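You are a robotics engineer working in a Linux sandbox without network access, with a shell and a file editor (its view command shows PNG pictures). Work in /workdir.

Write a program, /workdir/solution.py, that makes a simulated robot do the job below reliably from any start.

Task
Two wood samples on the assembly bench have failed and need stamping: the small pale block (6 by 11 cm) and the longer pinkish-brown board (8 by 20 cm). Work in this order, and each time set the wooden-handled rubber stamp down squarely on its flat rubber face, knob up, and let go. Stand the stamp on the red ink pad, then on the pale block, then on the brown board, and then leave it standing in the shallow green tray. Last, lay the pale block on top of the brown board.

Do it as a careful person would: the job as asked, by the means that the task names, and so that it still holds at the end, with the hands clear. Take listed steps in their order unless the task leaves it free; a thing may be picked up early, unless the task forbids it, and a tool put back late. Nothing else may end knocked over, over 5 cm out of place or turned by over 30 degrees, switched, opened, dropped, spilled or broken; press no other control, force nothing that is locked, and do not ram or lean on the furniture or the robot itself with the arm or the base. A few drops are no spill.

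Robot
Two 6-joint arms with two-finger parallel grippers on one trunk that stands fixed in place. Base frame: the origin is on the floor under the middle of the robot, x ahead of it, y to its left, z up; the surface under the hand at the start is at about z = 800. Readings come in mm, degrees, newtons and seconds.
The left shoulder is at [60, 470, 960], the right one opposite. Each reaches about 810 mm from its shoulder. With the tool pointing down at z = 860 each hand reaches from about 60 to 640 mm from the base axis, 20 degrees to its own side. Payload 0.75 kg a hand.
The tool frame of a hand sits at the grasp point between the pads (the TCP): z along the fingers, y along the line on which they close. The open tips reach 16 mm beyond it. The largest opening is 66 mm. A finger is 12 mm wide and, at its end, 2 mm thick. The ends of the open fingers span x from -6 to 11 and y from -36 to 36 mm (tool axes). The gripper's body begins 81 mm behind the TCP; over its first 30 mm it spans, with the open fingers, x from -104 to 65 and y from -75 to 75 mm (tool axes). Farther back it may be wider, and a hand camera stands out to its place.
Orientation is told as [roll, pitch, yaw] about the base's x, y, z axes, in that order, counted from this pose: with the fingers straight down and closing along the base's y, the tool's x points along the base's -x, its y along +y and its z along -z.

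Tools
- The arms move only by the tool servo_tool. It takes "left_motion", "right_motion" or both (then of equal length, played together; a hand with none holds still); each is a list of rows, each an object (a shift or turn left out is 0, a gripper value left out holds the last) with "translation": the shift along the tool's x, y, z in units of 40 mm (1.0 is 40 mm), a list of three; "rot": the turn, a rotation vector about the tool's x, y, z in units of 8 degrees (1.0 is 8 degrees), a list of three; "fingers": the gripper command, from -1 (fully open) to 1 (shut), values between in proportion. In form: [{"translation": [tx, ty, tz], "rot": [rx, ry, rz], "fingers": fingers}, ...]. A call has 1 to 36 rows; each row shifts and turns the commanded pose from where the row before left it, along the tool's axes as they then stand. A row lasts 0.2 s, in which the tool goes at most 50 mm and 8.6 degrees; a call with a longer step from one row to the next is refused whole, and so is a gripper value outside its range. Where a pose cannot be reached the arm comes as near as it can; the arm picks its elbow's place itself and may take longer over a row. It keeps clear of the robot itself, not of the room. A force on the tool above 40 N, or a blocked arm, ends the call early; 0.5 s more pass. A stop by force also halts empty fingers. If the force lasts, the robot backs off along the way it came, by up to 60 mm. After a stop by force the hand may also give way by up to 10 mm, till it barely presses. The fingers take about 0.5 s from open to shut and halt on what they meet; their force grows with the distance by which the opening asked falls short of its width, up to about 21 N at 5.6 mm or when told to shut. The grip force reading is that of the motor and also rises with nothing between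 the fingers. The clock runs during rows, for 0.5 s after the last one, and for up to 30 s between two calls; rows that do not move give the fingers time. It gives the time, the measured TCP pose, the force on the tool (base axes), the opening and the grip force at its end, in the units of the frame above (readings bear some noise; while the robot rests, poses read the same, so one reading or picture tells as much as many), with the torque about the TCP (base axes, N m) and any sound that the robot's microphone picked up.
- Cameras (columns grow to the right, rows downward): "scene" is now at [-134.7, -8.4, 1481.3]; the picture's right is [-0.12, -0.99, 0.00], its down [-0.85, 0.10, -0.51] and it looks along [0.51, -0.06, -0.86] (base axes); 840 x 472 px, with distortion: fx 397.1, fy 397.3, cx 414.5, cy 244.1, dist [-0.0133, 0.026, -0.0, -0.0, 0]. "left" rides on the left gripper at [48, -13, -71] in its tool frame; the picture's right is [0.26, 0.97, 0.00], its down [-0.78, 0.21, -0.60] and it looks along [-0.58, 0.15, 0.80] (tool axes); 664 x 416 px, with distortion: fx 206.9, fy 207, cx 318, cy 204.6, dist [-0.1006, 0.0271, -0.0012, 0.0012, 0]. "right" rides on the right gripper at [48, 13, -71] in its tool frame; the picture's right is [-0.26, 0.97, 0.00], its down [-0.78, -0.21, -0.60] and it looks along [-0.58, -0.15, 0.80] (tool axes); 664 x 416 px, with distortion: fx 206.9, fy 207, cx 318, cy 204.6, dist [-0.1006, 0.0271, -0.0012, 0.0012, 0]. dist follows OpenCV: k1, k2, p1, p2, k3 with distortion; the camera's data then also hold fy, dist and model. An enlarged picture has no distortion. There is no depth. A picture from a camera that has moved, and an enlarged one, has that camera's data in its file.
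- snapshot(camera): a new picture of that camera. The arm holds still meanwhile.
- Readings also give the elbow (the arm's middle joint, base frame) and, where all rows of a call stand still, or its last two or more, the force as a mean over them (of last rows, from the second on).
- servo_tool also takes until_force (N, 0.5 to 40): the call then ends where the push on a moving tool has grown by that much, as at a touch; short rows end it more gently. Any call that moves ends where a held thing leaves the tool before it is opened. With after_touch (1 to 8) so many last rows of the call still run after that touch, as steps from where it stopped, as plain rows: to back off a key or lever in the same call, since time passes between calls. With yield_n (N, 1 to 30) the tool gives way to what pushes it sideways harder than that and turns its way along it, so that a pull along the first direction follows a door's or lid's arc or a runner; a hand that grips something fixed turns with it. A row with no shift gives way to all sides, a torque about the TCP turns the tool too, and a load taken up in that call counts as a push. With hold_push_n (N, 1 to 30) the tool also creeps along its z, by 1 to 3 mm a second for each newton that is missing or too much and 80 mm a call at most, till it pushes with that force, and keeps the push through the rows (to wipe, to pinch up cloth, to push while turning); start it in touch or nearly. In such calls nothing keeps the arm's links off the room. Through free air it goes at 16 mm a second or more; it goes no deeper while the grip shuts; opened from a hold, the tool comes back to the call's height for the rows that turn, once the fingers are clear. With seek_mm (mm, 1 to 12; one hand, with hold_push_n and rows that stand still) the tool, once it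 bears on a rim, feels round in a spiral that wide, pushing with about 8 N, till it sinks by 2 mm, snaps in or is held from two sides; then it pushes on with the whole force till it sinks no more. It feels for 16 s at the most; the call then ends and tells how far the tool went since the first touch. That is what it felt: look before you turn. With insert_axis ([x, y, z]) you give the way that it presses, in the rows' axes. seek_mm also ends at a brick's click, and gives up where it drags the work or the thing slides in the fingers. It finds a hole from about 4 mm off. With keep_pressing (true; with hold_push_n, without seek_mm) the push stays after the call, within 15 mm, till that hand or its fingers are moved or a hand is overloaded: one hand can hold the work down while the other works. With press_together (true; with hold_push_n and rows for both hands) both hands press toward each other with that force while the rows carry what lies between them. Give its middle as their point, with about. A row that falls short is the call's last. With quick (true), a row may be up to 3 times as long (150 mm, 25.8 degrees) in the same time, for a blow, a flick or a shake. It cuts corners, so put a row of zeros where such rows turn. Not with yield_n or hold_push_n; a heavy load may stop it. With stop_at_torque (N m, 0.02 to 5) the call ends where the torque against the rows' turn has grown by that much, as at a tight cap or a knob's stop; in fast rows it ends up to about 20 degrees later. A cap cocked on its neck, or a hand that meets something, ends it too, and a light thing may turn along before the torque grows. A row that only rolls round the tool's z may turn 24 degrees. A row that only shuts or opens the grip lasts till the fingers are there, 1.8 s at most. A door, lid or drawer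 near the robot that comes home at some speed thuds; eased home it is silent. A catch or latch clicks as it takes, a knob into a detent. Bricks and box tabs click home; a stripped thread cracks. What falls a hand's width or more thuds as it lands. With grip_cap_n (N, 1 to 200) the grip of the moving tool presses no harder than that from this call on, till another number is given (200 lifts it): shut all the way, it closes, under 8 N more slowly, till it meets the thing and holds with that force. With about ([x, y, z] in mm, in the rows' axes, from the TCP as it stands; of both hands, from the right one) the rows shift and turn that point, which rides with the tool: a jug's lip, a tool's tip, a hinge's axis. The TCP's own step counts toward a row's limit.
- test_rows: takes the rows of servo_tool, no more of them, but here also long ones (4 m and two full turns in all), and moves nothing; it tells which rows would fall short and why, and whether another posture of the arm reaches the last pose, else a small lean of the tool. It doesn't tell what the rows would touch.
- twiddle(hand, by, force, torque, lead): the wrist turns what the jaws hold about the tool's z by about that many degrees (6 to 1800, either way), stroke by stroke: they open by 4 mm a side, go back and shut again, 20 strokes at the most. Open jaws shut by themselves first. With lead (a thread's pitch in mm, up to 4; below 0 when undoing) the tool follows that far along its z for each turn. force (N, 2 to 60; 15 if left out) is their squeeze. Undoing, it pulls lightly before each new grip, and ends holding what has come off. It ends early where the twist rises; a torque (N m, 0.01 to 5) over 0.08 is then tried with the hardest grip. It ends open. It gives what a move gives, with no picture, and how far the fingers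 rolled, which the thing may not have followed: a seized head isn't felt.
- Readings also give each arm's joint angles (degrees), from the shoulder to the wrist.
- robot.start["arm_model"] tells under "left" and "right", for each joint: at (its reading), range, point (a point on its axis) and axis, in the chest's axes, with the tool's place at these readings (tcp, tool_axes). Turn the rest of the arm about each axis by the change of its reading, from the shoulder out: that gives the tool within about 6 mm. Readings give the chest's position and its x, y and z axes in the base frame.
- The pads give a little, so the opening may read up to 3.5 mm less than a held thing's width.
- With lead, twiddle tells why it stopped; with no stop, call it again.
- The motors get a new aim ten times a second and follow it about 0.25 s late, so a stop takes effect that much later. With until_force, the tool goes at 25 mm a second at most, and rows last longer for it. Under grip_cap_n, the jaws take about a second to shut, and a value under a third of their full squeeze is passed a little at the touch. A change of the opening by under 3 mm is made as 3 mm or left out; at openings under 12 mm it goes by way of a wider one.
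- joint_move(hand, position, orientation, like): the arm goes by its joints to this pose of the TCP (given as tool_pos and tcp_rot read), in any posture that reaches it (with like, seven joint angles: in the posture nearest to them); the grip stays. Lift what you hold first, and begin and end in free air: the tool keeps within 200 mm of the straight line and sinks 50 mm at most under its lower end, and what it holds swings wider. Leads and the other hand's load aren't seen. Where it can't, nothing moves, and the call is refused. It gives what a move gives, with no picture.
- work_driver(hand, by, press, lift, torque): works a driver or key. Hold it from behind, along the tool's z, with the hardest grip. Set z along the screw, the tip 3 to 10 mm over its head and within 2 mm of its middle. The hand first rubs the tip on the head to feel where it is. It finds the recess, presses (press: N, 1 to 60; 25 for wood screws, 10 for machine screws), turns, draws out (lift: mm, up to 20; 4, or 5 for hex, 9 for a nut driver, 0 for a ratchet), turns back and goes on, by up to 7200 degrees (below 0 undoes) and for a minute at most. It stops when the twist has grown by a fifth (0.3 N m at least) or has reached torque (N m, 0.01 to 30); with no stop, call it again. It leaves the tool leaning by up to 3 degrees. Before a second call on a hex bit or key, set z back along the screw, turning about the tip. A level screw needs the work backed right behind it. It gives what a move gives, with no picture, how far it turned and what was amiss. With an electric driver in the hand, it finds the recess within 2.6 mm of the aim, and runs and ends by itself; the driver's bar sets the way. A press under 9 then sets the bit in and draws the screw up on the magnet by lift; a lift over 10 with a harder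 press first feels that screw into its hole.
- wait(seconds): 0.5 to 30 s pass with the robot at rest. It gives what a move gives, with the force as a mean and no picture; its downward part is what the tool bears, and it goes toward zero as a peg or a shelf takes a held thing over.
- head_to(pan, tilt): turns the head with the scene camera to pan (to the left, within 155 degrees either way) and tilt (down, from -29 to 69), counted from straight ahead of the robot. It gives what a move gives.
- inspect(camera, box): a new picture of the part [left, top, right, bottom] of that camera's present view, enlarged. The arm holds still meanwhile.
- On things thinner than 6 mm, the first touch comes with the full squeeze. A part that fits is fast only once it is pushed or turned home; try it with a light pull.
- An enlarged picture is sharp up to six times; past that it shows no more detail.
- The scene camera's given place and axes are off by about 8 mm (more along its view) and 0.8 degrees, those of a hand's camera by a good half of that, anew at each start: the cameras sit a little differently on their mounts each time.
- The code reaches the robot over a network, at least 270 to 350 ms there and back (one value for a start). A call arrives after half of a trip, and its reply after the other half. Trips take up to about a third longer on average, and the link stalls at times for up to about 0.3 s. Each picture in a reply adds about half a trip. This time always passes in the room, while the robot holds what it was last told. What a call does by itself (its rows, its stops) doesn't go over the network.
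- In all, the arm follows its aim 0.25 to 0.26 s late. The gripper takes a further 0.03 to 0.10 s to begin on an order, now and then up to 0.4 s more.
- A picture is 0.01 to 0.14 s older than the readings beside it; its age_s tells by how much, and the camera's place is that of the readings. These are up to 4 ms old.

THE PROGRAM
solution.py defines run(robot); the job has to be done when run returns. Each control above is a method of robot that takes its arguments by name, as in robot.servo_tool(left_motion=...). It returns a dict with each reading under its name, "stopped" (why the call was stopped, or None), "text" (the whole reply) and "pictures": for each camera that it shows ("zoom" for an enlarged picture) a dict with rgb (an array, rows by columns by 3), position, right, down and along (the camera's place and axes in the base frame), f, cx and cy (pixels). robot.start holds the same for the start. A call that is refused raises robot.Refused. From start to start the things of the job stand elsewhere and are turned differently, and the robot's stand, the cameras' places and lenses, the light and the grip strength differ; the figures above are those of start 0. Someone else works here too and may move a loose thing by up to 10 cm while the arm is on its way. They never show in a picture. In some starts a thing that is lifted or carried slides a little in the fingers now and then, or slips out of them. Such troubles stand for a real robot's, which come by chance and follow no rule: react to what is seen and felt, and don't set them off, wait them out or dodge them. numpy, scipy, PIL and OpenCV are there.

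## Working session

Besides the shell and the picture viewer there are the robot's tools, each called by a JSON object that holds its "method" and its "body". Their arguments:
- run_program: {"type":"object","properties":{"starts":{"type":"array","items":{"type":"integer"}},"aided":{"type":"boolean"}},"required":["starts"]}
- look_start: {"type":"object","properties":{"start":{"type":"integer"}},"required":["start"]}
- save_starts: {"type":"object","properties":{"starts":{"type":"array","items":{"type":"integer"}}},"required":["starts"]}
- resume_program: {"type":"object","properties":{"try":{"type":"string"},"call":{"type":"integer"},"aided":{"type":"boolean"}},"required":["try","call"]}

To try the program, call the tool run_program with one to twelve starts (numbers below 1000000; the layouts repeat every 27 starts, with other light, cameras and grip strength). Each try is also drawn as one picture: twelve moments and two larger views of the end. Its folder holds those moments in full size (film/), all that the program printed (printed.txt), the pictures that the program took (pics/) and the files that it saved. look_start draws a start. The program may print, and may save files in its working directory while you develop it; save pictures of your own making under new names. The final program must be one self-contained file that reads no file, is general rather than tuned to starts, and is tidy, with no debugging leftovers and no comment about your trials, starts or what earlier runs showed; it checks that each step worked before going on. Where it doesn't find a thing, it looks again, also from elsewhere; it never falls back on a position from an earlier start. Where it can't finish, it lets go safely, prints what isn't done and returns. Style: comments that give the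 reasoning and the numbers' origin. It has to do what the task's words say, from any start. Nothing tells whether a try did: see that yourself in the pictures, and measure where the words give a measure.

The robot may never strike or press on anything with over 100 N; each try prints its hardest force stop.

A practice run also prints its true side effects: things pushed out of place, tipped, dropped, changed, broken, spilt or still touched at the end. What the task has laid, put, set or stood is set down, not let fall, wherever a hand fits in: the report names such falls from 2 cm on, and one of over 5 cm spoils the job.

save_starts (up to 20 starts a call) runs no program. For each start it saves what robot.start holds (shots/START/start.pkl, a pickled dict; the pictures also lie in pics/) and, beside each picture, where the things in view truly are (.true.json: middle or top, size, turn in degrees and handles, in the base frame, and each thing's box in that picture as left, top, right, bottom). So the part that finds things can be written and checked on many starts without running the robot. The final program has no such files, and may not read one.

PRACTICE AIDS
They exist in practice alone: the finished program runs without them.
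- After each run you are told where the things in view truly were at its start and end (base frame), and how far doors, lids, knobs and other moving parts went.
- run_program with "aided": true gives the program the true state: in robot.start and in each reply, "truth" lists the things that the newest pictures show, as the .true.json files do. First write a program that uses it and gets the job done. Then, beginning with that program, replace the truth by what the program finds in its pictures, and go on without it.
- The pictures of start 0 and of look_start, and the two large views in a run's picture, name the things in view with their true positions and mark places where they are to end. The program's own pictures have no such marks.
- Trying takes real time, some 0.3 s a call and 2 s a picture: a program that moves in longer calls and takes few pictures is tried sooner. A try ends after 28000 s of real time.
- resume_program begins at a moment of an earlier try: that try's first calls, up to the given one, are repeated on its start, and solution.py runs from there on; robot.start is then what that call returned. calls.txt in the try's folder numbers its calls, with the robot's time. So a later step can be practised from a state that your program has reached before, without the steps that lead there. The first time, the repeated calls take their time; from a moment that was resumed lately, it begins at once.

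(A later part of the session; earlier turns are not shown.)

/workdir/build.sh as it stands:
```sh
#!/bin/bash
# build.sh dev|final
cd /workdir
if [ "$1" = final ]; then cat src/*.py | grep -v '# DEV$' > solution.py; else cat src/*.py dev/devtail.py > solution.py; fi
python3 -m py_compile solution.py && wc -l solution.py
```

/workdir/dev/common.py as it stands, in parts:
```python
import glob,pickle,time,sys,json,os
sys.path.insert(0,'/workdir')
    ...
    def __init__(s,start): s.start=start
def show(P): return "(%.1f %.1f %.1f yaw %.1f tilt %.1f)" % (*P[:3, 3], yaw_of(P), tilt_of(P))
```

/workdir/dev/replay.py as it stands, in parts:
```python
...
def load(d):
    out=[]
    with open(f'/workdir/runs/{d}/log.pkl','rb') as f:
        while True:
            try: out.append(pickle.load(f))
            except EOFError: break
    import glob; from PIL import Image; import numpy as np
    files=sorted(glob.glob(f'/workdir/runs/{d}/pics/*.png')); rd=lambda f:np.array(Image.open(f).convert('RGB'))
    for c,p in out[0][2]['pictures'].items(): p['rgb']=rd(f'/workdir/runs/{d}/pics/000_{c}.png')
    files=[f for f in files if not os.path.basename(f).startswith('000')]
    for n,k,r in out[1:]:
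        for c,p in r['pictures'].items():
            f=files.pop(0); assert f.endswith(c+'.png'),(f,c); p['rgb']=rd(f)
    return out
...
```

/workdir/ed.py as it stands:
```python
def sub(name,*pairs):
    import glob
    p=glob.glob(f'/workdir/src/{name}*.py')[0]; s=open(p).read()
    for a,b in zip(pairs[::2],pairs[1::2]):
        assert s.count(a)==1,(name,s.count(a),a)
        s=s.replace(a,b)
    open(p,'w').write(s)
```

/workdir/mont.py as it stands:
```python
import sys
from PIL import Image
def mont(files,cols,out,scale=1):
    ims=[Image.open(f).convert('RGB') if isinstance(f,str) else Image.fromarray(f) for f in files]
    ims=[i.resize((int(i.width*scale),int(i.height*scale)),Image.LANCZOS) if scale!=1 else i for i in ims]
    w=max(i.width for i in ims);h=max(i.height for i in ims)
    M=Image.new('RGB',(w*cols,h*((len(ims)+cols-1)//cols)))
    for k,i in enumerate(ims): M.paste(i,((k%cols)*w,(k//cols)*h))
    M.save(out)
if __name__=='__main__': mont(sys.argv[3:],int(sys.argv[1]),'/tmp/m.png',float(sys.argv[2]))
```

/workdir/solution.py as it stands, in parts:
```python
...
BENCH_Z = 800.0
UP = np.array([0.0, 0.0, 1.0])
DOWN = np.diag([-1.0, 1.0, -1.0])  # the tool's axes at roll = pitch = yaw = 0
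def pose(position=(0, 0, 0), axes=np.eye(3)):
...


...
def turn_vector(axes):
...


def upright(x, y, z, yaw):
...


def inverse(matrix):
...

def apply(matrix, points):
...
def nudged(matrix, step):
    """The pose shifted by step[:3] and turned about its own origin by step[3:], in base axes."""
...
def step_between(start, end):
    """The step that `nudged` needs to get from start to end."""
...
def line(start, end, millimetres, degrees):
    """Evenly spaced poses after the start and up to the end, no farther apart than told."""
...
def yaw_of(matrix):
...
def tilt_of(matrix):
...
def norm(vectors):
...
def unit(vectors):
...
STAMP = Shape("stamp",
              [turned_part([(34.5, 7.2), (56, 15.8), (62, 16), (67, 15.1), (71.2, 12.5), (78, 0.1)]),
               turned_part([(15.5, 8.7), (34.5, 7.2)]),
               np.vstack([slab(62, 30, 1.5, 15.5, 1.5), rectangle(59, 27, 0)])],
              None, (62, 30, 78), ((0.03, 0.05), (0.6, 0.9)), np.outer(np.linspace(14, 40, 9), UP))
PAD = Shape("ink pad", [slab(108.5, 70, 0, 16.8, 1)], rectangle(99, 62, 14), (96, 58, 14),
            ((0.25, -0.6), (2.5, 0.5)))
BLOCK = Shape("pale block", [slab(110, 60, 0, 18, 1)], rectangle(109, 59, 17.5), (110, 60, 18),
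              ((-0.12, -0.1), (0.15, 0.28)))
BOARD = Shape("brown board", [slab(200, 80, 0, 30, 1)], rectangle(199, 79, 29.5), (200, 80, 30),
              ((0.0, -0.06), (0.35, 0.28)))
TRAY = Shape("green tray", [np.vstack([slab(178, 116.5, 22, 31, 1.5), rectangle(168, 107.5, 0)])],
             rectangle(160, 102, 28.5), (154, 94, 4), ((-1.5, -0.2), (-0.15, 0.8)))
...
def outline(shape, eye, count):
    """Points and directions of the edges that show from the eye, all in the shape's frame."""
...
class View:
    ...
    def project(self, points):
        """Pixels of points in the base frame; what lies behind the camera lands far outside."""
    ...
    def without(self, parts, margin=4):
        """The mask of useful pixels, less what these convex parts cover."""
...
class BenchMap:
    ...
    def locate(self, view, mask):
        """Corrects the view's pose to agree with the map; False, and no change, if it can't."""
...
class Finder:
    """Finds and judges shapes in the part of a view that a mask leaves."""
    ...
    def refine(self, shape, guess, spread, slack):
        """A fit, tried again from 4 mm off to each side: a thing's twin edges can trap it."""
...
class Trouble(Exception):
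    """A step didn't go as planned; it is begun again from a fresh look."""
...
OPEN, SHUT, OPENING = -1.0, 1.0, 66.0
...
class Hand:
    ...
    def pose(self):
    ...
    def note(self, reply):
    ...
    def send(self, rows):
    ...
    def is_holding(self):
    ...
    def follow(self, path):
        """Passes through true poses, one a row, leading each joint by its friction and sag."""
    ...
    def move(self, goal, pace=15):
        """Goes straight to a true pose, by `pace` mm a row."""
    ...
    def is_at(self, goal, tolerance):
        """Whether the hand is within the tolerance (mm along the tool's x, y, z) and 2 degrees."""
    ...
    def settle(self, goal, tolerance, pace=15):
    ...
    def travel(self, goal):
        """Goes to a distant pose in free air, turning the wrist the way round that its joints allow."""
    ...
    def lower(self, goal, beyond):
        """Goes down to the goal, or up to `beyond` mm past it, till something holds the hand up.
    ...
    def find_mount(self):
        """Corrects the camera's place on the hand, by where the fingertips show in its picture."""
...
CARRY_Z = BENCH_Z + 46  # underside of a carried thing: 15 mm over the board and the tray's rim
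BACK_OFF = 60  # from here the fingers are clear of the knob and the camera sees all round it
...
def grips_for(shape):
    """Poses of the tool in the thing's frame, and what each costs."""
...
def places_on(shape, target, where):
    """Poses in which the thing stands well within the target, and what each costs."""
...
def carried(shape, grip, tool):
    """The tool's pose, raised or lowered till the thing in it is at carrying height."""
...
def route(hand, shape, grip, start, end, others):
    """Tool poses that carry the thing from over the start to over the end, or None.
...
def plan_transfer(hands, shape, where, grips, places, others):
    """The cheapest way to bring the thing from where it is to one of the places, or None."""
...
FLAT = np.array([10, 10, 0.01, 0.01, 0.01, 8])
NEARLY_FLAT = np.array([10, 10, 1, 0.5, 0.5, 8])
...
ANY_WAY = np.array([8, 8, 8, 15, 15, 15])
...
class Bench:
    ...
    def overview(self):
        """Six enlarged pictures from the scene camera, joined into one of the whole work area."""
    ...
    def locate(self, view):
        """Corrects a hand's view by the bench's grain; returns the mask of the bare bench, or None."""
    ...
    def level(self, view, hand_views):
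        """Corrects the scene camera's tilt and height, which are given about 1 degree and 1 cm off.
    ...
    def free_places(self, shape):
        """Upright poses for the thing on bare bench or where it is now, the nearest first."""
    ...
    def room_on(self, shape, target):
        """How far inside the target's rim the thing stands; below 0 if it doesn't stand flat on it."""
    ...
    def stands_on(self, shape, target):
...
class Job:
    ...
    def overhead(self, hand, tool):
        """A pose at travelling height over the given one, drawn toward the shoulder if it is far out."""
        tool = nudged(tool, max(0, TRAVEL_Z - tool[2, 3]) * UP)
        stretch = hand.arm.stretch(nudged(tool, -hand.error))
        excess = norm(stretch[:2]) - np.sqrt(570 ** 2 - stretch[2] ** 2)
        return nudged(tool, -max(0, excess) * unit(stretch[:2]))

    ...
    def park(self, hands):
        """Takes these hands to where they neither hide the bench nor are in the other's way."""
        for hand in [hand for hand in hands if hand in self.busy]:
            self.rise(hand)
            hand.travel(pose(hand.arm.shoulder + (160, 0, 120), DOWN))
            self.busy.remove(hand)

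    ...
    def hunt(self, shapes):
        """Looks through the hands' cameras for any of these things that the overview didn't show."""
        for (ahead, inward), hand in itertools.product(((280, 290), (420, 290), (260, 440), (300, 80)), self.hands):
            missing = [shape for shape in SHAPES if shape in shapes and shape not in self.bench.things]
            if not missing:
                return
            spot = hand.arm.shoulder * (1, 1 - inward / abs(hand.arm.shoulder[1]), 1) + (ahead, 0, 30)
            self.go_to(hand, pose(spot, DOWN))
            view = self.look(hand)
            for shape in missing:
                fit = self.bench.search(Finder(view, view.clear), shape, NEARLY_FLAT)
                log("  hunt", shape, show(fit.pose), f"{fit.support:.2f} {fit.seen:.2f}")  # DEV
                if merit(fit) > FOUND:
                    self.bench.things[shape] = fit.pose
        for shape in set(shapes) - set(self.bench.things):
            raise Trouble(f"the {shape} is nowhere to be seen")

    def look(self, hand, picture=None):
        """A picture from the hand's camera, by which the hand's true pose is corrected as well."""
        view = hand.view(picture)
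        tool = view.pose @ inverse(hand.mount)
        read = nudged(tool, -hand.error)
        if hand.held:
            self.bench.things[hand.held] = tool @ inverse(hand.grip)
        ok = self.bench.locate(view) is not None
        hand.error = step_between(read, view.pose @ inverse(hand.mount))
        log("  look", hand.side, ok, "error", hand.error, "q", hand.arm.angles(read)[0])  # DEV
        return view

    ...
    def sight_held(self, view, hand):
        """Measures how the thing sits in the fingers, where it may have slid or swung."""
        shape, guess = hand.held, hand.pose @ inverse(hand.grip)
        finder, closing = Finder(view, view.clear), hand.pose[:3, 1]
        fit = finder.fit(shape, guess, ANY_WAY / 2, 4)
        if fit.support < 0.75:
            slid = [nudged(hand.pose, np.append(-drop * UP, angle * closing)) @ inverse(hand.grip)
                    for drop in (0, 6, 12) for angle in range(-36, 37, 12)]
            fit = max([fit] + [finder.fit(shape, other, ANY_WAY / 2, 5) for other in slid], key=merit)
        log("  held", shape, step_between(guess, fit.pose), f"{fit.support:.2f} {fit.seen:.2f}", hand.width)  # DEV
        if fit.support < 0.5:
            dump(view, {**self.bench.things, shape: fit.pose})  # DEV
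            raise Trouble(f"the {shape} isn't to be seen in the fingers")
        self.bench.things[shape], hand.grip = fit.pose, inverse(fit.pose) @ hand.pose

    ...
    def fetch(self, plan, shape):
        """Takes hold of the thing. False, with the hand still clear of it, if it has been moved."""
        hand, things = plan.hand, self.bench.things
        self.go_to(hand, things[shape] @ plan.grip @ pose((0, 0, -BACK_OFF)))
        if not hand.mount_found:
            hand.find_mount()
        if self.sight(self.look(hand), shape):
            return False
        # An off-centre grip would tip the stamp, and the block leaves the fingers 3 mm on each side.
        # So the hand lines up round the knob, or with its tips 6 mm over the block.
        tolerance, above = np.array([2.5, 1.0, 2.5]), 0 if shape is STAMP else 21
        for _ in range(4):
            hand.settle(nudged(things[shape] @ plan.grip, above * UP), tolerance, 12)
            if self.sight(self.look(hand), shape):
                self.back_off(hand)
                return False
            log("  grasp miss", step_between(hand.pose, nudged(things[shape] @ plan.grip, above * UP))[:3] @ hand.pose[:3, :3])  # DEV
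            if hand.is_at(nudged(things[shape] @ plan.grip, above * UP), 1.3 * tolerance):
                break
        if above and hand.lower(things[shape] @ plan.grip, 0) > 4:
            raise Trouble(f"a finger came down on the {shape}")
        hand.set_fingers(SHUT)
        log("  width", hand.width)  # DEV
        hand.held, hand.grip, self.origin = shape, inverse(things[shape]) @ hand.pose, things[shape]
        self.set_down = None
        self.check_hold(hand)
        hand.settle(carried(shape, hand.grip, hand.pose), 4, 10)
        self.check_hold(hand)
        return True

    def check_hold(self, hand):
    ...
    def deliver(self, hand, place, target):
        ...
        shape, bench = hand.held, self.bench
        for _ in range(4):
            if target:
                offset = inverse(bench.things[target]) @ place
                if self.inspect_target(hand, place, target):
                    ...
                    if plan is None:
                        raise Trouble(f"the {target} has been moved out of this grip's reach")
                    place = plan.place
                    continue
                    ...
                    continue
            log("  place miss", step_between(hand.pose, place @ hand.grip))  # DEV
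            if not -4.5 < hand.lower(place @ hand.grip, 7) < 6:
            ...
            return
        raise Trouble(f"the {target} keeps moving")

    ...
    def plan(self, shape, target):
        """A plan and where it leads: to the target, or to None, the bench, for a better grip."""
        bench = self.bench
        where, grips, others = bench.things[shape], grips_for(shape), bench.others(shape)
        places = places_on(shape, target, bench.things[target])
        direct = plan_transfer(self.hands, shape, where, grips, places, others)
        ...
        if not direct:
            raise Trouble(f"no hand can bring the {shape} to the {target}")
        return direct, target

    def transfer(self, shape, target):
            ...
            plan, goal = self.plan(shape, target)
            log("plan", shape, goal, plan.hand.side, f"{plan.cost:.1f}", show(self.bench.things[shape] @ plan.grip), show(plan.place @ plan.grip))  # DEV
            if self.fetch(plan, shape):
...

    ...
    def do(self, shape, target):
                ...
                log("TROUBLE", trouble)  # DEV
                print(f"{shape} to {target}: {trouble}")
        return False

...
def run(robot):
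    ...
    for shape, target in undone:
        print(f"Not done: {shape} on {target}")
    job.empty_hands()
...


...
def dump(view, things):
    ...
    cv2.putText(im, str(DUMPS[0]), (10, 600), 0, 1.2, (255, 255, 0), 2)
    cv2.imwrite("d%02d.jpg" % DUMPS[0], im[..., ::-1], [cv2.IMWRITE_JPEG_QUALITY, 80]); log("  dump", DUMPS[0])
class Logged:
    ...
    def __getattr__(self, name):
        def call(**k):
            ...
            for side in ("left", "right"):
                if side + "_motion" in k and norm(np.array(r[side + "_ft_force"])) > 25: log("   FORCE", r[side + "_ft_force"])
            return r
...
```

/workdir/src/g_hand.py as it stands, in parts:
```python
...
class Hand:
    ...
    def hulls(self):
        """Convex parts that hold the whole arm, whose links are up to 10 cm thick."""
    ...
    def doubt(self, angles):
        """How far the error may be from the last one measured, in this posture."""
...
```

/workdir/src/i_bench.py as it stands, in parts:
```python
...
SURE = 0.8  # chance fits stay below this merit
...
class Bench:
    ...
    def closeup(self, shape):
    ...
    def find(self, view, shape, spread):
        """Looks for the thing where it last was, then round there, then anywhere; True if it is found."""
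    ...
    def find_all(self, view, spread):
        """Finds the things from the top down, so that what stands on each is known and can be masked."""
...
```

```bash
cd /workdir && echo $PYTHONPATH; python3 dev/vis.py
```

```text
0 r 0.48 0.74 0.51 | r 1.00 0.69 0.64 | r 1.00 0.69 0.62 | r 0.11 0.84 0.71 | r 0.67 0.47 0.37
1 l 0.00 0.84 0.67 | l 1.00 0.71 0.53 | l 1.00 0.69 0.63 | r 0.63 0.86 0.77 | l 1.00 0.49 0.45
2 l 1.00 0.59 0.26 | r 1.00 0.51 0.36 | l 0.83 0.52 0.49 | r 0.98 0.68 0.54 | r 0.57 0.38 0.32
3 l 0.52 0.74 0.63 | l 1.00 0.31 0.23 | l 1.00 0.69 0.63 | r 0.44 0.72 0.61 | l 1.00 0.48 0.44
4 r 0.03 0.70 0.52 | r 1.00 0.58 0.56 | r 0.64 0.63 0.57 | r 0.00 0.78 0.67 | r 1.00 0.57 0.50
5 l 0.24 0.71 0.31 | l 1.00 0.72 0.77 | l 1.00 0.67 0.64 | r 0.17 0.77 0.63 | l 1.00 0.53 0.48
6 l 0.00 0.74 0.59 | l 1.00 0.57 0.42 | l 1.00 0.64 0.59 | r 0.50 0.85 0.68 | l 1.00 0.47 0.42
7 l 0.30 0.76 0.72 | l 1.00 0.76 0.58 | l 1.00 0.76 0.73 | l 0.83 0.65 0.57 | l 1.00 0.47 0.35
8 l 1.00 0.56 0.38 | l 1.00 0.77 0.79 | l 1.00 0.70 0.69 | r 0.00 0.73 0.63 | l 1.00 0.48 0.45
9 l 0.00 0.74 0.68 | l 1.00 0.43 0.27 | l 1.00 0.68 0.62 | r 0.35 0.68 0.61 | l 1.00 0.51 0.50
10 l 0.80 0.74 0.61 | l 1.00 0.73 0.84 | l 1.00 0.76 0.73 | r 0.00 0.56 0.43 | l 1.00 0.54 0.52
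11 l 1.00 0.85 0.69 | l 1.00 0.73 0.74 | l 1.00 0.72 0.64 | l 0.77 0.68 0.47 | l 1.00 0.48 0.46
12 l 0.00 0.56 0.37 | l 1.00 0.72 0.80 | l 1.00 0.41 0.37 | r 0.32 0.85 0.68 | r 0.20 0.14 0.05
13 l 0.12 0.74 0.63 | l 1.00 0.40 0.24 | l 1.00 0.69 0.65 | r 0.97 0.69 0.55 | l 1.00 0.51 0.42
14 l 0.00 0.73 0.60 | l 1.00 0.48 0.29 | l 1.00 0.44 0.41 | r 0.28 0.89 0.74 | r 0.53 0.26 0.23
15 l 0.36 0.74 0.77 | l 1.00 0.78 0.80 | l 1.00 0.67 0.65 | r 0.00 0.78 0.59 | l 1.00 0.48 0.47
16 l 0.62 0.76 0.71 | l 1.00 0.87 0.71 | l 1.00 0.60 0.55 | l 0.99 0.69 0.59 | l 1.00 0.53 0.49
17 l 1.00 0.76 0.69 | l 1.00 0.74 0.84 | l 1.00 0.62 0.58 | r 0.37 0.84 0.70 | l 1.00 0.51 0.50
18 l 0.00 0.74 0.75 | l 1.00 0.73 0.69 | l 1.00 0.68 0.68 | l 0.90 0.70 0.54 | l 1.00 0.40 0.41
19 r 0.00 0.65 0.35 | r 1.00 0.43 0.18 | l 1.00 0.49 0.45 | r 0.34 0.82 0.65 | l 1.00 0.00 0.00
20 r 0.17 0.71 0.46 | r 1.00 0.15 0.00 | r 0.34 0.49 0.44 | r 0.35 0.81 0.67 | r 0.37 0.37 0.33
21 l 1.00 0.77 0.79 | l 1.00 0.62 0.54 | l 1.00 0.56 0.50 | l 0.93 0.69 0.54 | l 1.00 0.53 0.50
22 l 0.00 0.76 0.58 | l 1.00 0.88 0.76 | l 1.00 0.77 0.71 | l 1.00 0.47 0.25 | l 1.00 0.54 0.51
23 l 1.00 0.79 0.66 | l 1.00 0.60 0.58 | l 1.00 0.71 0.71 | r 0.11 0.60 0.40 | l 1.00 0.55 0.45
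24 r 0.00 0.64 0.36 | r 1.00 0.29 0.07 | r 1.00 0.58 0.57 | r 0.09 0.73 0.57 | l 1.00 0.60 0.55
25 l 0.42 0.75 0.61 | l 1.00 0.73 0.70 | l 1.00 0.62 0.57 | r 0.61 0.80 0.64 | l 1.00 0.41 0.36
26 l 0.00 0.62 0.42 | l 1.00 0.33 0.18 | l 1.00 0.65 0.60 | r 0.37 0.72 0.62 | l 0.83 0.42 0.39
```

```bash
cd /workdir && cat > src/j_job.py <<'E'


# ---------------------------------------------------------------------------
# The job
# ---------------------------------------------------------------------------

STEPS = [(STAMP, PAD), (STAMP, BLOCK), (STAMP, BOARD), (STAMP, TRAY), (BLOCK, BOARD)]
TRAVEL_Z = BENCH_Z + 160  # the open fingers pass 35 mm over the stamp where it stands on the board
AWKWARD = 10  # the cost of a plan that is near more than one limit
ATTEMPTS = 12  # at each step


class Job:
    def __init__(self, robot):
        self.robot = robot
        self.hands = [Hand(robot, side) for side in ("left", "right")]
        self.bench = Bench(robot)
        self.undone = list(STEPS)
        self.busy = set(self.hands)  # the hands that are over the bench
        self.origin = None  # where the held thing was taken from
        self.released_on = None  # the target on which a thing was last let go

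    # --- Getting about ---

    def overhead(self, hand, tool):
        """A pose at travelling height over the given one, drawn toward the shoulder if it is far out."""
        tool = nudged(tool, max(0, TRAVEL_Z - tool[2, 3]) * UP)
        stretch = hand.arm.stretch(nudged(tool, -hand.error))
        excess = norm(stretch[:2]) - np.sqrt(570 ** 2 - stretch[2] ** 2)
        return nudged(tool, -max(0, excess) * unit(stretch[:2]))

    def rise(self, hand):
        if hand.pose[2, 3] < TRAVEL_Z - 15:
            hand.move(self.overhead(hand, hand.pose), 25)

    def park(self, hands):
        """Takes these hands to where they neither hide the bench nor are in the other's way."""
        for hand in [hand for hand in hands if hand in self.busy]:
            self.rise(hand)
            hand.travel(pose(hand.arm.shoulder + (160, 0, 120), DOWN))
            self.busy.remove(hand)

    def go_to(self, hand, tool):
        """Brings an empty hand to this pose, over the top of everything."""
        self.park([other for other in self.hands if other is not hand])
        self.busy.add(hand)
        self.rise(hand)
        hand.travel(self.overhead(hand, tool))
        hand.move(tool, 20)

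    # --- Looking ---

    def survey(self):
        """Finds all things with the arms out of the way."""
        self.park(self.hands)
        if self.bench.map is None:
            self.calibrate()
        else:
            self.bench.find_all(self.bench.overview())

    def calibrate(self):
        """The first survey, which also measures how far the cameras and the hands are off."""
        self.robot.head_to(pan=3, tilt=51)  # has the whole work area in the overview
        for hand in self.hands:
            hand.find_mount()
        view, pictures = self.bench.overview(), self.robot.start["pictures"]
        self.bench.find_all(view)
        self.bench.level(view, [hand.view(pictures[hand.side]) for hand in self.hands])
        self.bench.find_all(view)
        for hand in self.hands:
            self.look(hand, pictures[hand.side])

    def hunt(self, shapes):
        """Looks through the hands' cameras for any of these things that the overview didn't show."""
        for (ahead, inward), hand in itertools.product(((280, 290), (420, 290), (260, 440), (300, 80)), self.hands):
            missing = [shape for shape in shapes if shape not in self.bench.things]
            if missing:
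                spot = hand.arm.shoulder + (ahead, -inward * np.sign(hand.arm.shoulder[1]), 30)
                self.go_to(hand, pose(spot, DOWN))
                view = self.look(hand)
                for shape in missing:
                    self.bench.find(view, shape, NEARLY_FLAT)
                dump(view, self.bench.things)  # DEV
        for shape in set(shapes) - set(self.bench.things):
            raise Trouble(f"the {shape} is nowhere to be seen")

    def look(self, hand, picture=None):
        """A picture from the hand's camera, by which the hand's true pose is corrected as well."""
        view = hand.view(picture)
        tool = view.pose @ inverse(hand.mount)
        read = nudged(tool, -hand.error)
        angles = hand.arm.angles(read)[0]
        if hand.held:
            self.bench.things[hand.held] = tool @ inverse(hand.grip)
        if self.bench.locate(view, hand.doubt(angles)) is not None:
            hand.error, hand.located = step_between(read, view.pose @ inverse(hand.mount)), angles
        log("  look", hand.side, hand.located is angles, "error", hand.error, "q", angles)  # DEV
        return view

    def sight(self, hand, shape):
        """Measures where a resting thing is, through the camera of the hand that is to take it."""
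        view, guess = self.look(hand), self.bench.things[shape]
        fit = max((self.bench.fit(view, shape, guess, NEARLY_FLAT, slack) for slack in (5, 12)), key=merit)
        log("  sight", shape, step_between(guess, fit.pose), f"{fit.support:.2f} {fit.seen:.2f}")  # DEV
        dump(view, {**self.bench.things, shape: fit.pose})  # DEV
        if fit.support < 0.65 or fit.seen < 0.4:
            raise Trouble(f"the {shape} isn't where it was")
        self.bench.things[shape] = fit.pose

    def sight_held(self, hand):
        """Measures how the thing sits in the fingers, where it may have slid or swung."""
        view = self.look(hand)
        shape, guess = hand.held, hand.pose @ inverse(hand.grip)
        finder, closing = Finder(view, view.clear), hand.pose[:3, 1]
        fit = finder.fit(shape, guess, ANY_WAY / 2, 4)
        if fit.support < SURE:
            slid = [nudged(hand.pose, np.append(-drop * UP, angle * closing)) @ inverse(hand.grip)
                    for drop in (0, 6, 12) for angle in range(-36, 37, 12)]
            fit = max([fit] + [finder.fit(shape, other, ANY_WAY / 2, 5) for other in slid], key=merit)
        log("  held", shape, step_between(guess, fit.pose), f"{fit.support:.2f} {fit.seen:.2f}", hand.width)  # DEV
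        if fit.support < SURE or norm(step_between(guess, fit.pose)) > 4: dump(view, {**self.bench.things, shape: fit.pose})  # DEV
        if fit.support < 0.5:
            raise Trouble(f"the {shape} isn't to be seen in the fingers")
        self.bench.things[shape], hand.grip = fit.pose, inverse(fit.pose) @ hand.pose

    def past_arm(self, view, hand):
        """Masks the arm, and what it holds, in a view from the scene camera."""
        self.bench.things[hand.held] = hand.pose @ inverse(hand.grip)
        view.clear = view.without(hand.hulls())
        return view

    def has_moved(self, target, hand):
        """Whether what shows of the target past the arm disagrees with where it was."""
        view, place = self.past_arm(self.bench.closeup(target), hand), self.bench.things[target]
        fit = self.bench.fit(view, target, place, FLAT / 10, 2)
        log("  check", target, step_between(place, fit.pose), f"{fit.support:.2f} {fit.seen:.2f}")  # DEV
        dump(view, self.bench.things)  # DEV
        return fit.seen > 0.15 and (fit.support < 0.6 or norm(step_between(place, fit.pose)) > 5)

    # --- Taking, carrying and setting down ---

    def fetch(self, hand, shape, grip):
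        """Takes hold of the thing and lifts it."""
        things = self.bench.things
        self.go_to(hand, things[shape] @ grip @ pose((0, 0, -BACK_OFF)))
        if not hand.mount_found:
            hand.find_mount()
        self.sight(hand, shape)
        # An off-centre grip would tip the stamp, and the block leaves the fingers 3 mm on each side.
        # So the hand lines up round the knob, or with its tips 6 mm over the block.
        tolerance, above = np.array([2.5, 1.0, 2.5]), 0 if shape is STAMP else 21
        for _ in range(4):
            hand.settle(nudged(things[shape] @ grip, above * UP), tolerance, 12)
            self.sight(hand, shape)
            log("  grasp miss", step_between(hand.pose, nudged(things[shape] @ grip, above * UP))[:3] @ hand.pose[:3, :3])  # DEV
            if hand.is_at(nudged(things[shape] @ grip, above * UP), 1.3 * tolerance):
                break
        if above and hand.lower(things[shape] @ grip, 0) > 4:
            raise Trouble(f"a finger came down on the {shape}")
        hand.held, hand.grip, self.origin = shape, inverse(things[shape]) @ hand.pose, things[shape]
        self.released_on = None
        hand.set_fingers(SHUT)
        log("  width", hand.width)  # DEV
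        hand.check_hold()
        hand.settle(carried(shape, hand.grip, hand.pose), 4, 10)
        hand.check_hold()
        self.sight_held(hand)

    def carry(self, hand, place):
        """Carries the held thing till it is over the place."""
        path = route(hand, hand.held, hand.grip, hand.pose, place @ hand.grip, self.bench.others(hand.held))
        if path is None:
            raise Trouble(f"there is no way to carry the {hand.held} to its place")
        hand.follow(path)
        hand.check_hold()

    def set_down(self, hand, place, target=None):
        """Stands the held thing at the place and lets go; False, still holding it, if the target has gone."""
        self.carry(hand, place)
        if target and self.has_moved(target, hand):
            return False
        self.sight_held(hand)
        hand.settle(nudged(place @ hand.grip, 10 * UP), 2.5, 8)
        self.sight_held(hand)  # the last chance to allow for a slide in the fingers
        log("  place miss", step_between(hand.pose, place @ hand.grip))  # DEV
        gap = hand.lower(place @ hand.grip, 12)
        log("  gap", gap, step_between(hand.pose, place @ hand.grip))  # DEV
        hand.check_hold()
        if target and self.has_moved(target, hand):
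            return False
        if not -9 < gap < 8:  # heights are known to about 5 mm, and the lowest thing is 14 mm high
            raise Trouble(f"the {hand.held} didn't touch down at the expected height")
        self.released_on = target
        self.let_go(hand)
        return True

    def deliver(self, hand, place, target):
        """Sets the held thing down, and follows the target if that is moved meanwhile."""
        shape, bench = hand.held, self.bench
        for _ in range(3):
            if self.set_down(hand, place, target):
                return
            hand.move(carried(shape, hand.grip, hand.pose), 10)
            if not bench.find(self.past_arm(bench.overview(), hand), target, FLAT):
                raise Trouble(f"the {target} isn't where it was")
            plan = plan_transfer([hand], shape, bench.things[shape], (hand.grip[None], np.zeros(1)),
                                 places_on(shape, target, bench.things[target]), bench.others(shape))
            if plan is None:
                raise Trouble(f"the {target} has been moved out of this grip's reach")
            place = plan.place
        raise Trouble(f"the {target} keeps moving")

    def let_go(self, hand):
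        """Opens the fingers and draws them back, clear of whatever is between them."""
        if hand.held:
            self.bench.things[hand.held] = hand.pose @ inverse(hand.grip)
        hand.held = None
        if hand.width < OPENING - 3:
            hand.set_fingers(OPEN)
        hand.move(hand.pose @ pose((0, 0, -BACK_OFF)), 12)
        hand.engaged = False

    def put_back(self, hand):
        """Sets the held thing down where it came from, or else on bare bench, or else where it is."""
        for place in itertools.chain([self.origin], itertools.islice(self.bench.free_places(hand.held), 30)):
            with suppress(Trouble):
                hand.check_hold()
                self.set_down(hand, place)
            if not hand.is_holding():
                return
        hand.lower(nudged(carried(hand.held, hand.grip, hand.pose), (BENCH_Z - CARRY_Z) * UP), 12)

    def empty_hands(self):
        for hand in self.hands:
            if hand.is_holding():
                self.put_back(hand)
            if hand.engaged:
                self.let_go(hand)

    # --- Steps ---

    def plan(self, shape, target, failed):
        """A plan and where it leads: to the target, or to None, the bench, for a better grip.

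        Grips like those that have failed, given as the tool's poses, are avoided.
        """
        bench = self.bench
        where, others = bench.things[shape], bench.others(shape)
        grips, costs = grips_for(shape)
        for tool in failed:
            costs += [2 * np.exp(-norm(step_between(tool, where @ grip) / 25) ** 2) for grip in grips]

        def best(start, places):
            return plan_transfer(self.hands, shape, start, (grips, costs), places, others)

        places = places_on(shape, target, bench.things[target])
        direct, relay = best(where, places), None
        # An inked stamp would mark the bench, so it goes there only if nothing else helps.
        if not direct or (direct.cost > AWKWARD and shape is BLOCK):
            limit = direct.cost - 4 if direct else np.inf
            for place in itertools.islice(bench.free_places(shape), 150):
                first = best(where, (np.array([place, place @ upright(0, 0, 0, 180)]), np.zeros(2)))
                second = first and first.cost < limit and best(place, places)
                if second and second.cost < limit:
                    relay, limit = first, max(first.cost, second.cost) - 1
                    if limit < AWKWARD / 2:
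                        break
        if not (direct or relay):
            raise Trouble(f"no hand can bring the {shape} to the {target}")
        return (relay, None) if relay else (direct, target)

    def do(self, shape, target):
        """Does one step and sees that it is done, beginning again whenever something goes wrong."""
        self.released_on, failed = None, []
        for attempt in range(ATTEMPTS):
            try:
                if attempt or self.busy:
                    self.empty_hands()
                    self.survey()
                self.hunt((shape, target))
                log("room", self.released_on, self.bench.room_on(shape, target))  # DEV
                if self.released_on is target and self.bench.stands_on(shape, target):
                    return True
                plan, goal = self.plan(shape, target, failed)
                log("plan", shape, goal, plan.hand.side, f"{plan.cost:.1f}", show(self.bench.things[shape] @ plan.grip), show(plan.place @ plan.grip))  # DEV
                failed.append(self.bench.things[shape] @ plan.grip)  # it counts only if there is another attempt
                self.fetch(plan.hand, shape, plan.grip)
                self.deliver(plan.hand, plan.place, goal)
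            except Trouble as trouble:
                log("TROUBLE", trouble)  # DEV
                print(f"{shape} to {target}: {trouble}")
        return False

    def work(self):
        """Does the steps in their order, and the last two again if what they did hasn't held."""
        for _ in range(3):
            while self.undone:
                if not self.do(*self.undone[0]):
                    return
                self.undone.pop(0)
            self.undone = [step for step in STEPS[-2:] if not self.bench.stands_on(*step)]


def run(robot):
    robot = Logged(robot)  # DEV
    job = Job(robot)
    try:
        job.work()
    finally:
        log("undone", [tuple(map(str, step)) for step in job.undone])  # DEV
        for shape, target in job.undone:
            print(f"Not done: {shape} on {target}")
        with suppress(Trouble):
            job.empty_hands()
            job.park(job.hands)
E
python3 - <<'E'
from ed import sub
sub('j_','''        things = self.bench.things
        self.go_to(hand, things[shape] @ grip @ pose((0, 0, -BACK_OFF)))
        if not hand.mount_found:
            hand.find_mount()
        self.sight(hand, shape)
''','''        things = self.bench.things
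        self.go_to(hand, things[shape] @ grip @ pose((0, 0, -BACK_OFF)))
        if not hand.mount_found:
            hand.find_mount()
        self.sight(hand, shape)
        hand.engaged = True
''')
sub('i_','''    def fit(self, view, shape, guess, spread):
        """The fit of a thing that rests within a few millimetres of the guess; higher ones hide it."""
        if tilt_of(guess) < 5:
''','''    def fit(self, view, shape, guess, spread, slack=5):
        """The fit of a thing that rests within about slack mm of the guess; higher ones may hide it."""
        if tilt_of(guess) < 10:
''','refine(shape, guess, spread, 5)','refine(shape, guess, spread, slack)',
'''    def find_all(self, view, spread):''','''    def find_all(self, view):''','''            self.find(view, shape, spread)
        self.map''','''            self.find(view, shape, FLAT)
        dump(view, self.things)  # DEV
        self.map''')
sub('g_','''        self.held, self.grip = None, None  # the thing in the fingers, and the tool's pose in its frame
''','''        self.held, self.grip = None, None  # the thing in the fingers, and the tool's pose in its frame
        self.engaged = False  # whether the fingers may be round or beside a thing
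''','''        reply = self.robot.servo_tool(**{f"{self.side}_motion": rows})
        self.note(reply)
''','''        try:
            reply = self.robot.servo_tool(**{f"{self.side}_motion": rows})
        except self.robot.Refused as refusal:
            raise Trouble(f"the {self.side} arm refused a move: {refusal}") from refusal
        self.note(reply)
''','''    def set_fingers(''','''    def check_hold(self):
        if not self.is_holding():
            raise Trouble(f"the {self.held} isn't in the fingers")

    def set_fingers(''','''            commands, rows = [], []
''','''            commands, aims = [], [self.aim]
''','''                for aim in line(self.aim, command, 48, 8.2):  # a row takes 50 mm and 8.6 degrees
                    step, self.aim = inverse(self.aim) @ aim, aim
                    rows.append({"translation": (step[:3, 3] / 40).tolist(),
                                 "rot": (turn_vector(step[:3, :3]) / 8).tolist()})
            self.send(rows)
''','''                aims += line(aims[-1], command, 48, 8.2)  # a row takes 50 mm and 8.6 degrees
            self.send([{"translation": (step[:3, 3] / 40).tolist(), "rot": (turn_vector(step[:3, :3]) / 8).tolist()}
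                       for step in inverse(aims[:-1]) @ aims[1:]])
            self.aim = aims[-1]
''','len(rows), "miss"','len(aims) - 1, "miss"',
'''            self.mount, self.mount_found = inverse(best.pose) @ self.given_mount, True
''','''            self.mount, self.mount_found, self.located = inverse(best.pose) @ self.given_mount, True, None
''')
E
cat > dev/devtail.py <<'E'

import json, time
np.set_printoptions(precision=1, suppress=True, linewidth=200)
LOG = open("log.txt", "w")
def log(*a): print(*a, file=LOG, flush=True)
def show(P):
    return "(%.1f %.1f %.1f yaw %.1f tilt %.1f)" % (*P[:3, 3], yaw_of(P), tilt_of(P))
DUMPS = [0]
def dump(view, things):
    k = {664: 1.5, 2460: 0.8}.get(view.rgb.shape[1], 996 / view.rgb.shape[1])
    im = cv2.resize(view.rgb, None, fx=k, fy=k, interpolation=cv2.INTER_CUBIC)
    m = cv2.resize(view.clear, im.shape[1::-1], interpolation=cv2.INTER_NEAREST)
    cv2.drawContours(im, cv2.findContours(m, cv2.RETR_LIST, cv2.CHAIN_APPROX_NONE)[0], -1, (0, 255, 0), 1)
    for shape, P in things.items():
        pts, _ = outline(shape, apply(inverse(P), view.eye), 100)
        for u in view.project(apply(P, pts)):
            if np.all(np.abs(u) < 3000): cv2.circle(im, tuple(np.int32((u + .5) * k)), 1, (0, 60, 255), -1)
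    DUMPS[0] += 1
    cv2.putText(im, str(DUMPS[0]), (10, 40), 0, 1.2, (255, 255, 0), 2)
    cv2.imwrite("d%02d.jpg" % DUMPS[0], im[..., ::-1], [cv2.IMWRITE_JPEG_QUALITY, 75]); log("  dump", DUMPS[0])
class Logged:
    def __init__(self, robot):
        self.robot, self.start = robot, robot.start
        self.Refused = getattr(robot, "Refused", Exception)
        self.file = None if hasattr(robot, "replay") else open("replies.txt", "w")
        self.save("start", robot.start)
    def save(self, name, r):
        r = dict(r, pictures={c: dict(p, rgb=None) for c, p in r.get("pictures", {}).items()}, text=r["text"][:200] if r.get("stopped") else "")
        if self.file: print(json.dumps((name, r), default=lambda a: np.asarray(a).tolist()), file=self.file, flush=True)
    def __getattr__(self, name):
        def call(**k):
            r = getattr(self.robot, name)(**k); self.save(name, r)
            for side in ("left", "right"):
                if side + "_motion" in k and norm(np.array(r[side + "_ft_force"])) > 25: log("   FORCE", r[side + "_ft_force"])
            return r
        return call
E
python3 - <<'E'
s=open('/workdir/dev/replay.py').read()
a=s.index("    out=[]"); b=s.index("    import glob")
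s=s[:a]+"    import json; out=[(n,{},r) for n,r in map(json.loads,open(f'/workdir/runs/{d}/replies.txt'))]\n"+s[b:]
s=s.replace("files=sorted(glob.glob(f'/workdir/runs/{d}/pics/*.png'))","files=sorted(glob.glob(f'/workdir/runs/{d}/pics/*.png'),key=lambda f:int(os.path.basename(f).split('_')[0]))")
open('/workdir/dev/replay.py','w').write(s)
E
echo 'def dump(*a): pass' >> dev/common.py; ./build.sh dev; python3 -m pyflakes solution.py 2>&1 | head
```

```text
1464 solution.py
python3.13: No module named pyflakes
```

```bash
cd /workdir && ls && wc -l src/*.py && cat build.sh && cat dev/devtail.py
```

```text
__pycache__
build.sh
dev
ed.py
mont.py
pics
runs
shots
solution.py
src
start0
tab.py
tab2.py
   80 src/a_geometry.py
  106 src/b_shapes.py
  129 src/c_views.py
  122 src/d_bench.py
  101 src/e_search.py
   66 src/f_kinematics.py
  192 src/g_hand.py
  129 src/h_planning.py
  187 src/i_bench.py
  316 src/j_job.py
 1428 total
#!/bin/bash
# build.sh dev|final
cd /workdir
if [ "$1" = final ]; then cat src/*.py | grep -v '# DEV$' > solution.py; else cat src/*.py dev/devtail.py > solution.py; fi
python3 -m py_compile solution.py && wc -l solution.py

import json, time
np.set_printoptions(precision=1, suppress=True, linewidth=200)
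LOG = open("log.txt", "w")
def log(*a): print(*a, file=LOG, flush=True)
def show(P):
    return "(%.1f %.1f %.1f yaw %.1f tilt %.1f)" % (*P[:3, 3], yaw_of(P), tilt_of(P))
DUMPS = [0]
def dump(view, things):
    k = {664: 1.5, 2460: 0.8}.get(view.rgb.shape[1], 996 / view.rgb.shape[1])
    im = cv2.resize(view.rgb, None, fx=k, fy=k, interpolation=cv2.INTER_CUBIC)
    m = cv2.resize(view.clear, im.shape[1::-1], interpolation=cv2.INTER_NEAREST)
    cv2.drawContours(im, cv2.findContours(m, cv2.RETR_LIST, cv2.CHAIN_APPROX_NONE)[0], -1, (0, 255, 0), 1)
    for shape, P in things.items():
        pts, _ = outline(shape, apply(inverse(P), view.eye), 100)
        for u in view.project(apply(P, pts)):
            if np.all(np.abs(u) < 3000): cv2.circle(im, tuple(np.int32((u + .5) * k)), 1, (0, 60, 255), -1)
    DUMPS[0] += 1
    cv2.putText(im, str(DUMPS[0]), (10, 40), 0, 1.2, (255, 255, 0), 2)
    cv2.imwrite("d%02d.jpg" % DUMPS[0], im[..., ::-1], [cv2.IMWRITE_JPEG_QUALITY, 75]); log("  dump", DUMPS[0])
class Logged:
    def __init__(self, robot):
        self.robot, self.start = robot, robot.start
        self.Refused = getattr(robot, "Refused", Exception)
        self.file = None if hasattr(robot, "replay") else open("replies.txt", "w")
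        self.save("start", robot.start)
    def save(self, name, r):
        r = dict(r, pictures={c: dict(p, rgb=None) for c, p in r.get("pictures", {}).items()}, text=r["text"][:200] if r.get("stopped") else "")
        if self.file: print(json.dumps((name, r), default=lambda a: np.asarray(a).tolist()), file=self.file, flush=True)
    def __getattr__(self, name):
        def call(**k):
            r = getattr(self.robot, name)(**k); self.save(name, r)
            for side in ("left", "right"):
                if side + "_motion" in k and norm(np.array(r[side + "_ft_force"])) > 25: log("   FORCE", r[side + "_ft_force"])
            return r
        return call
```

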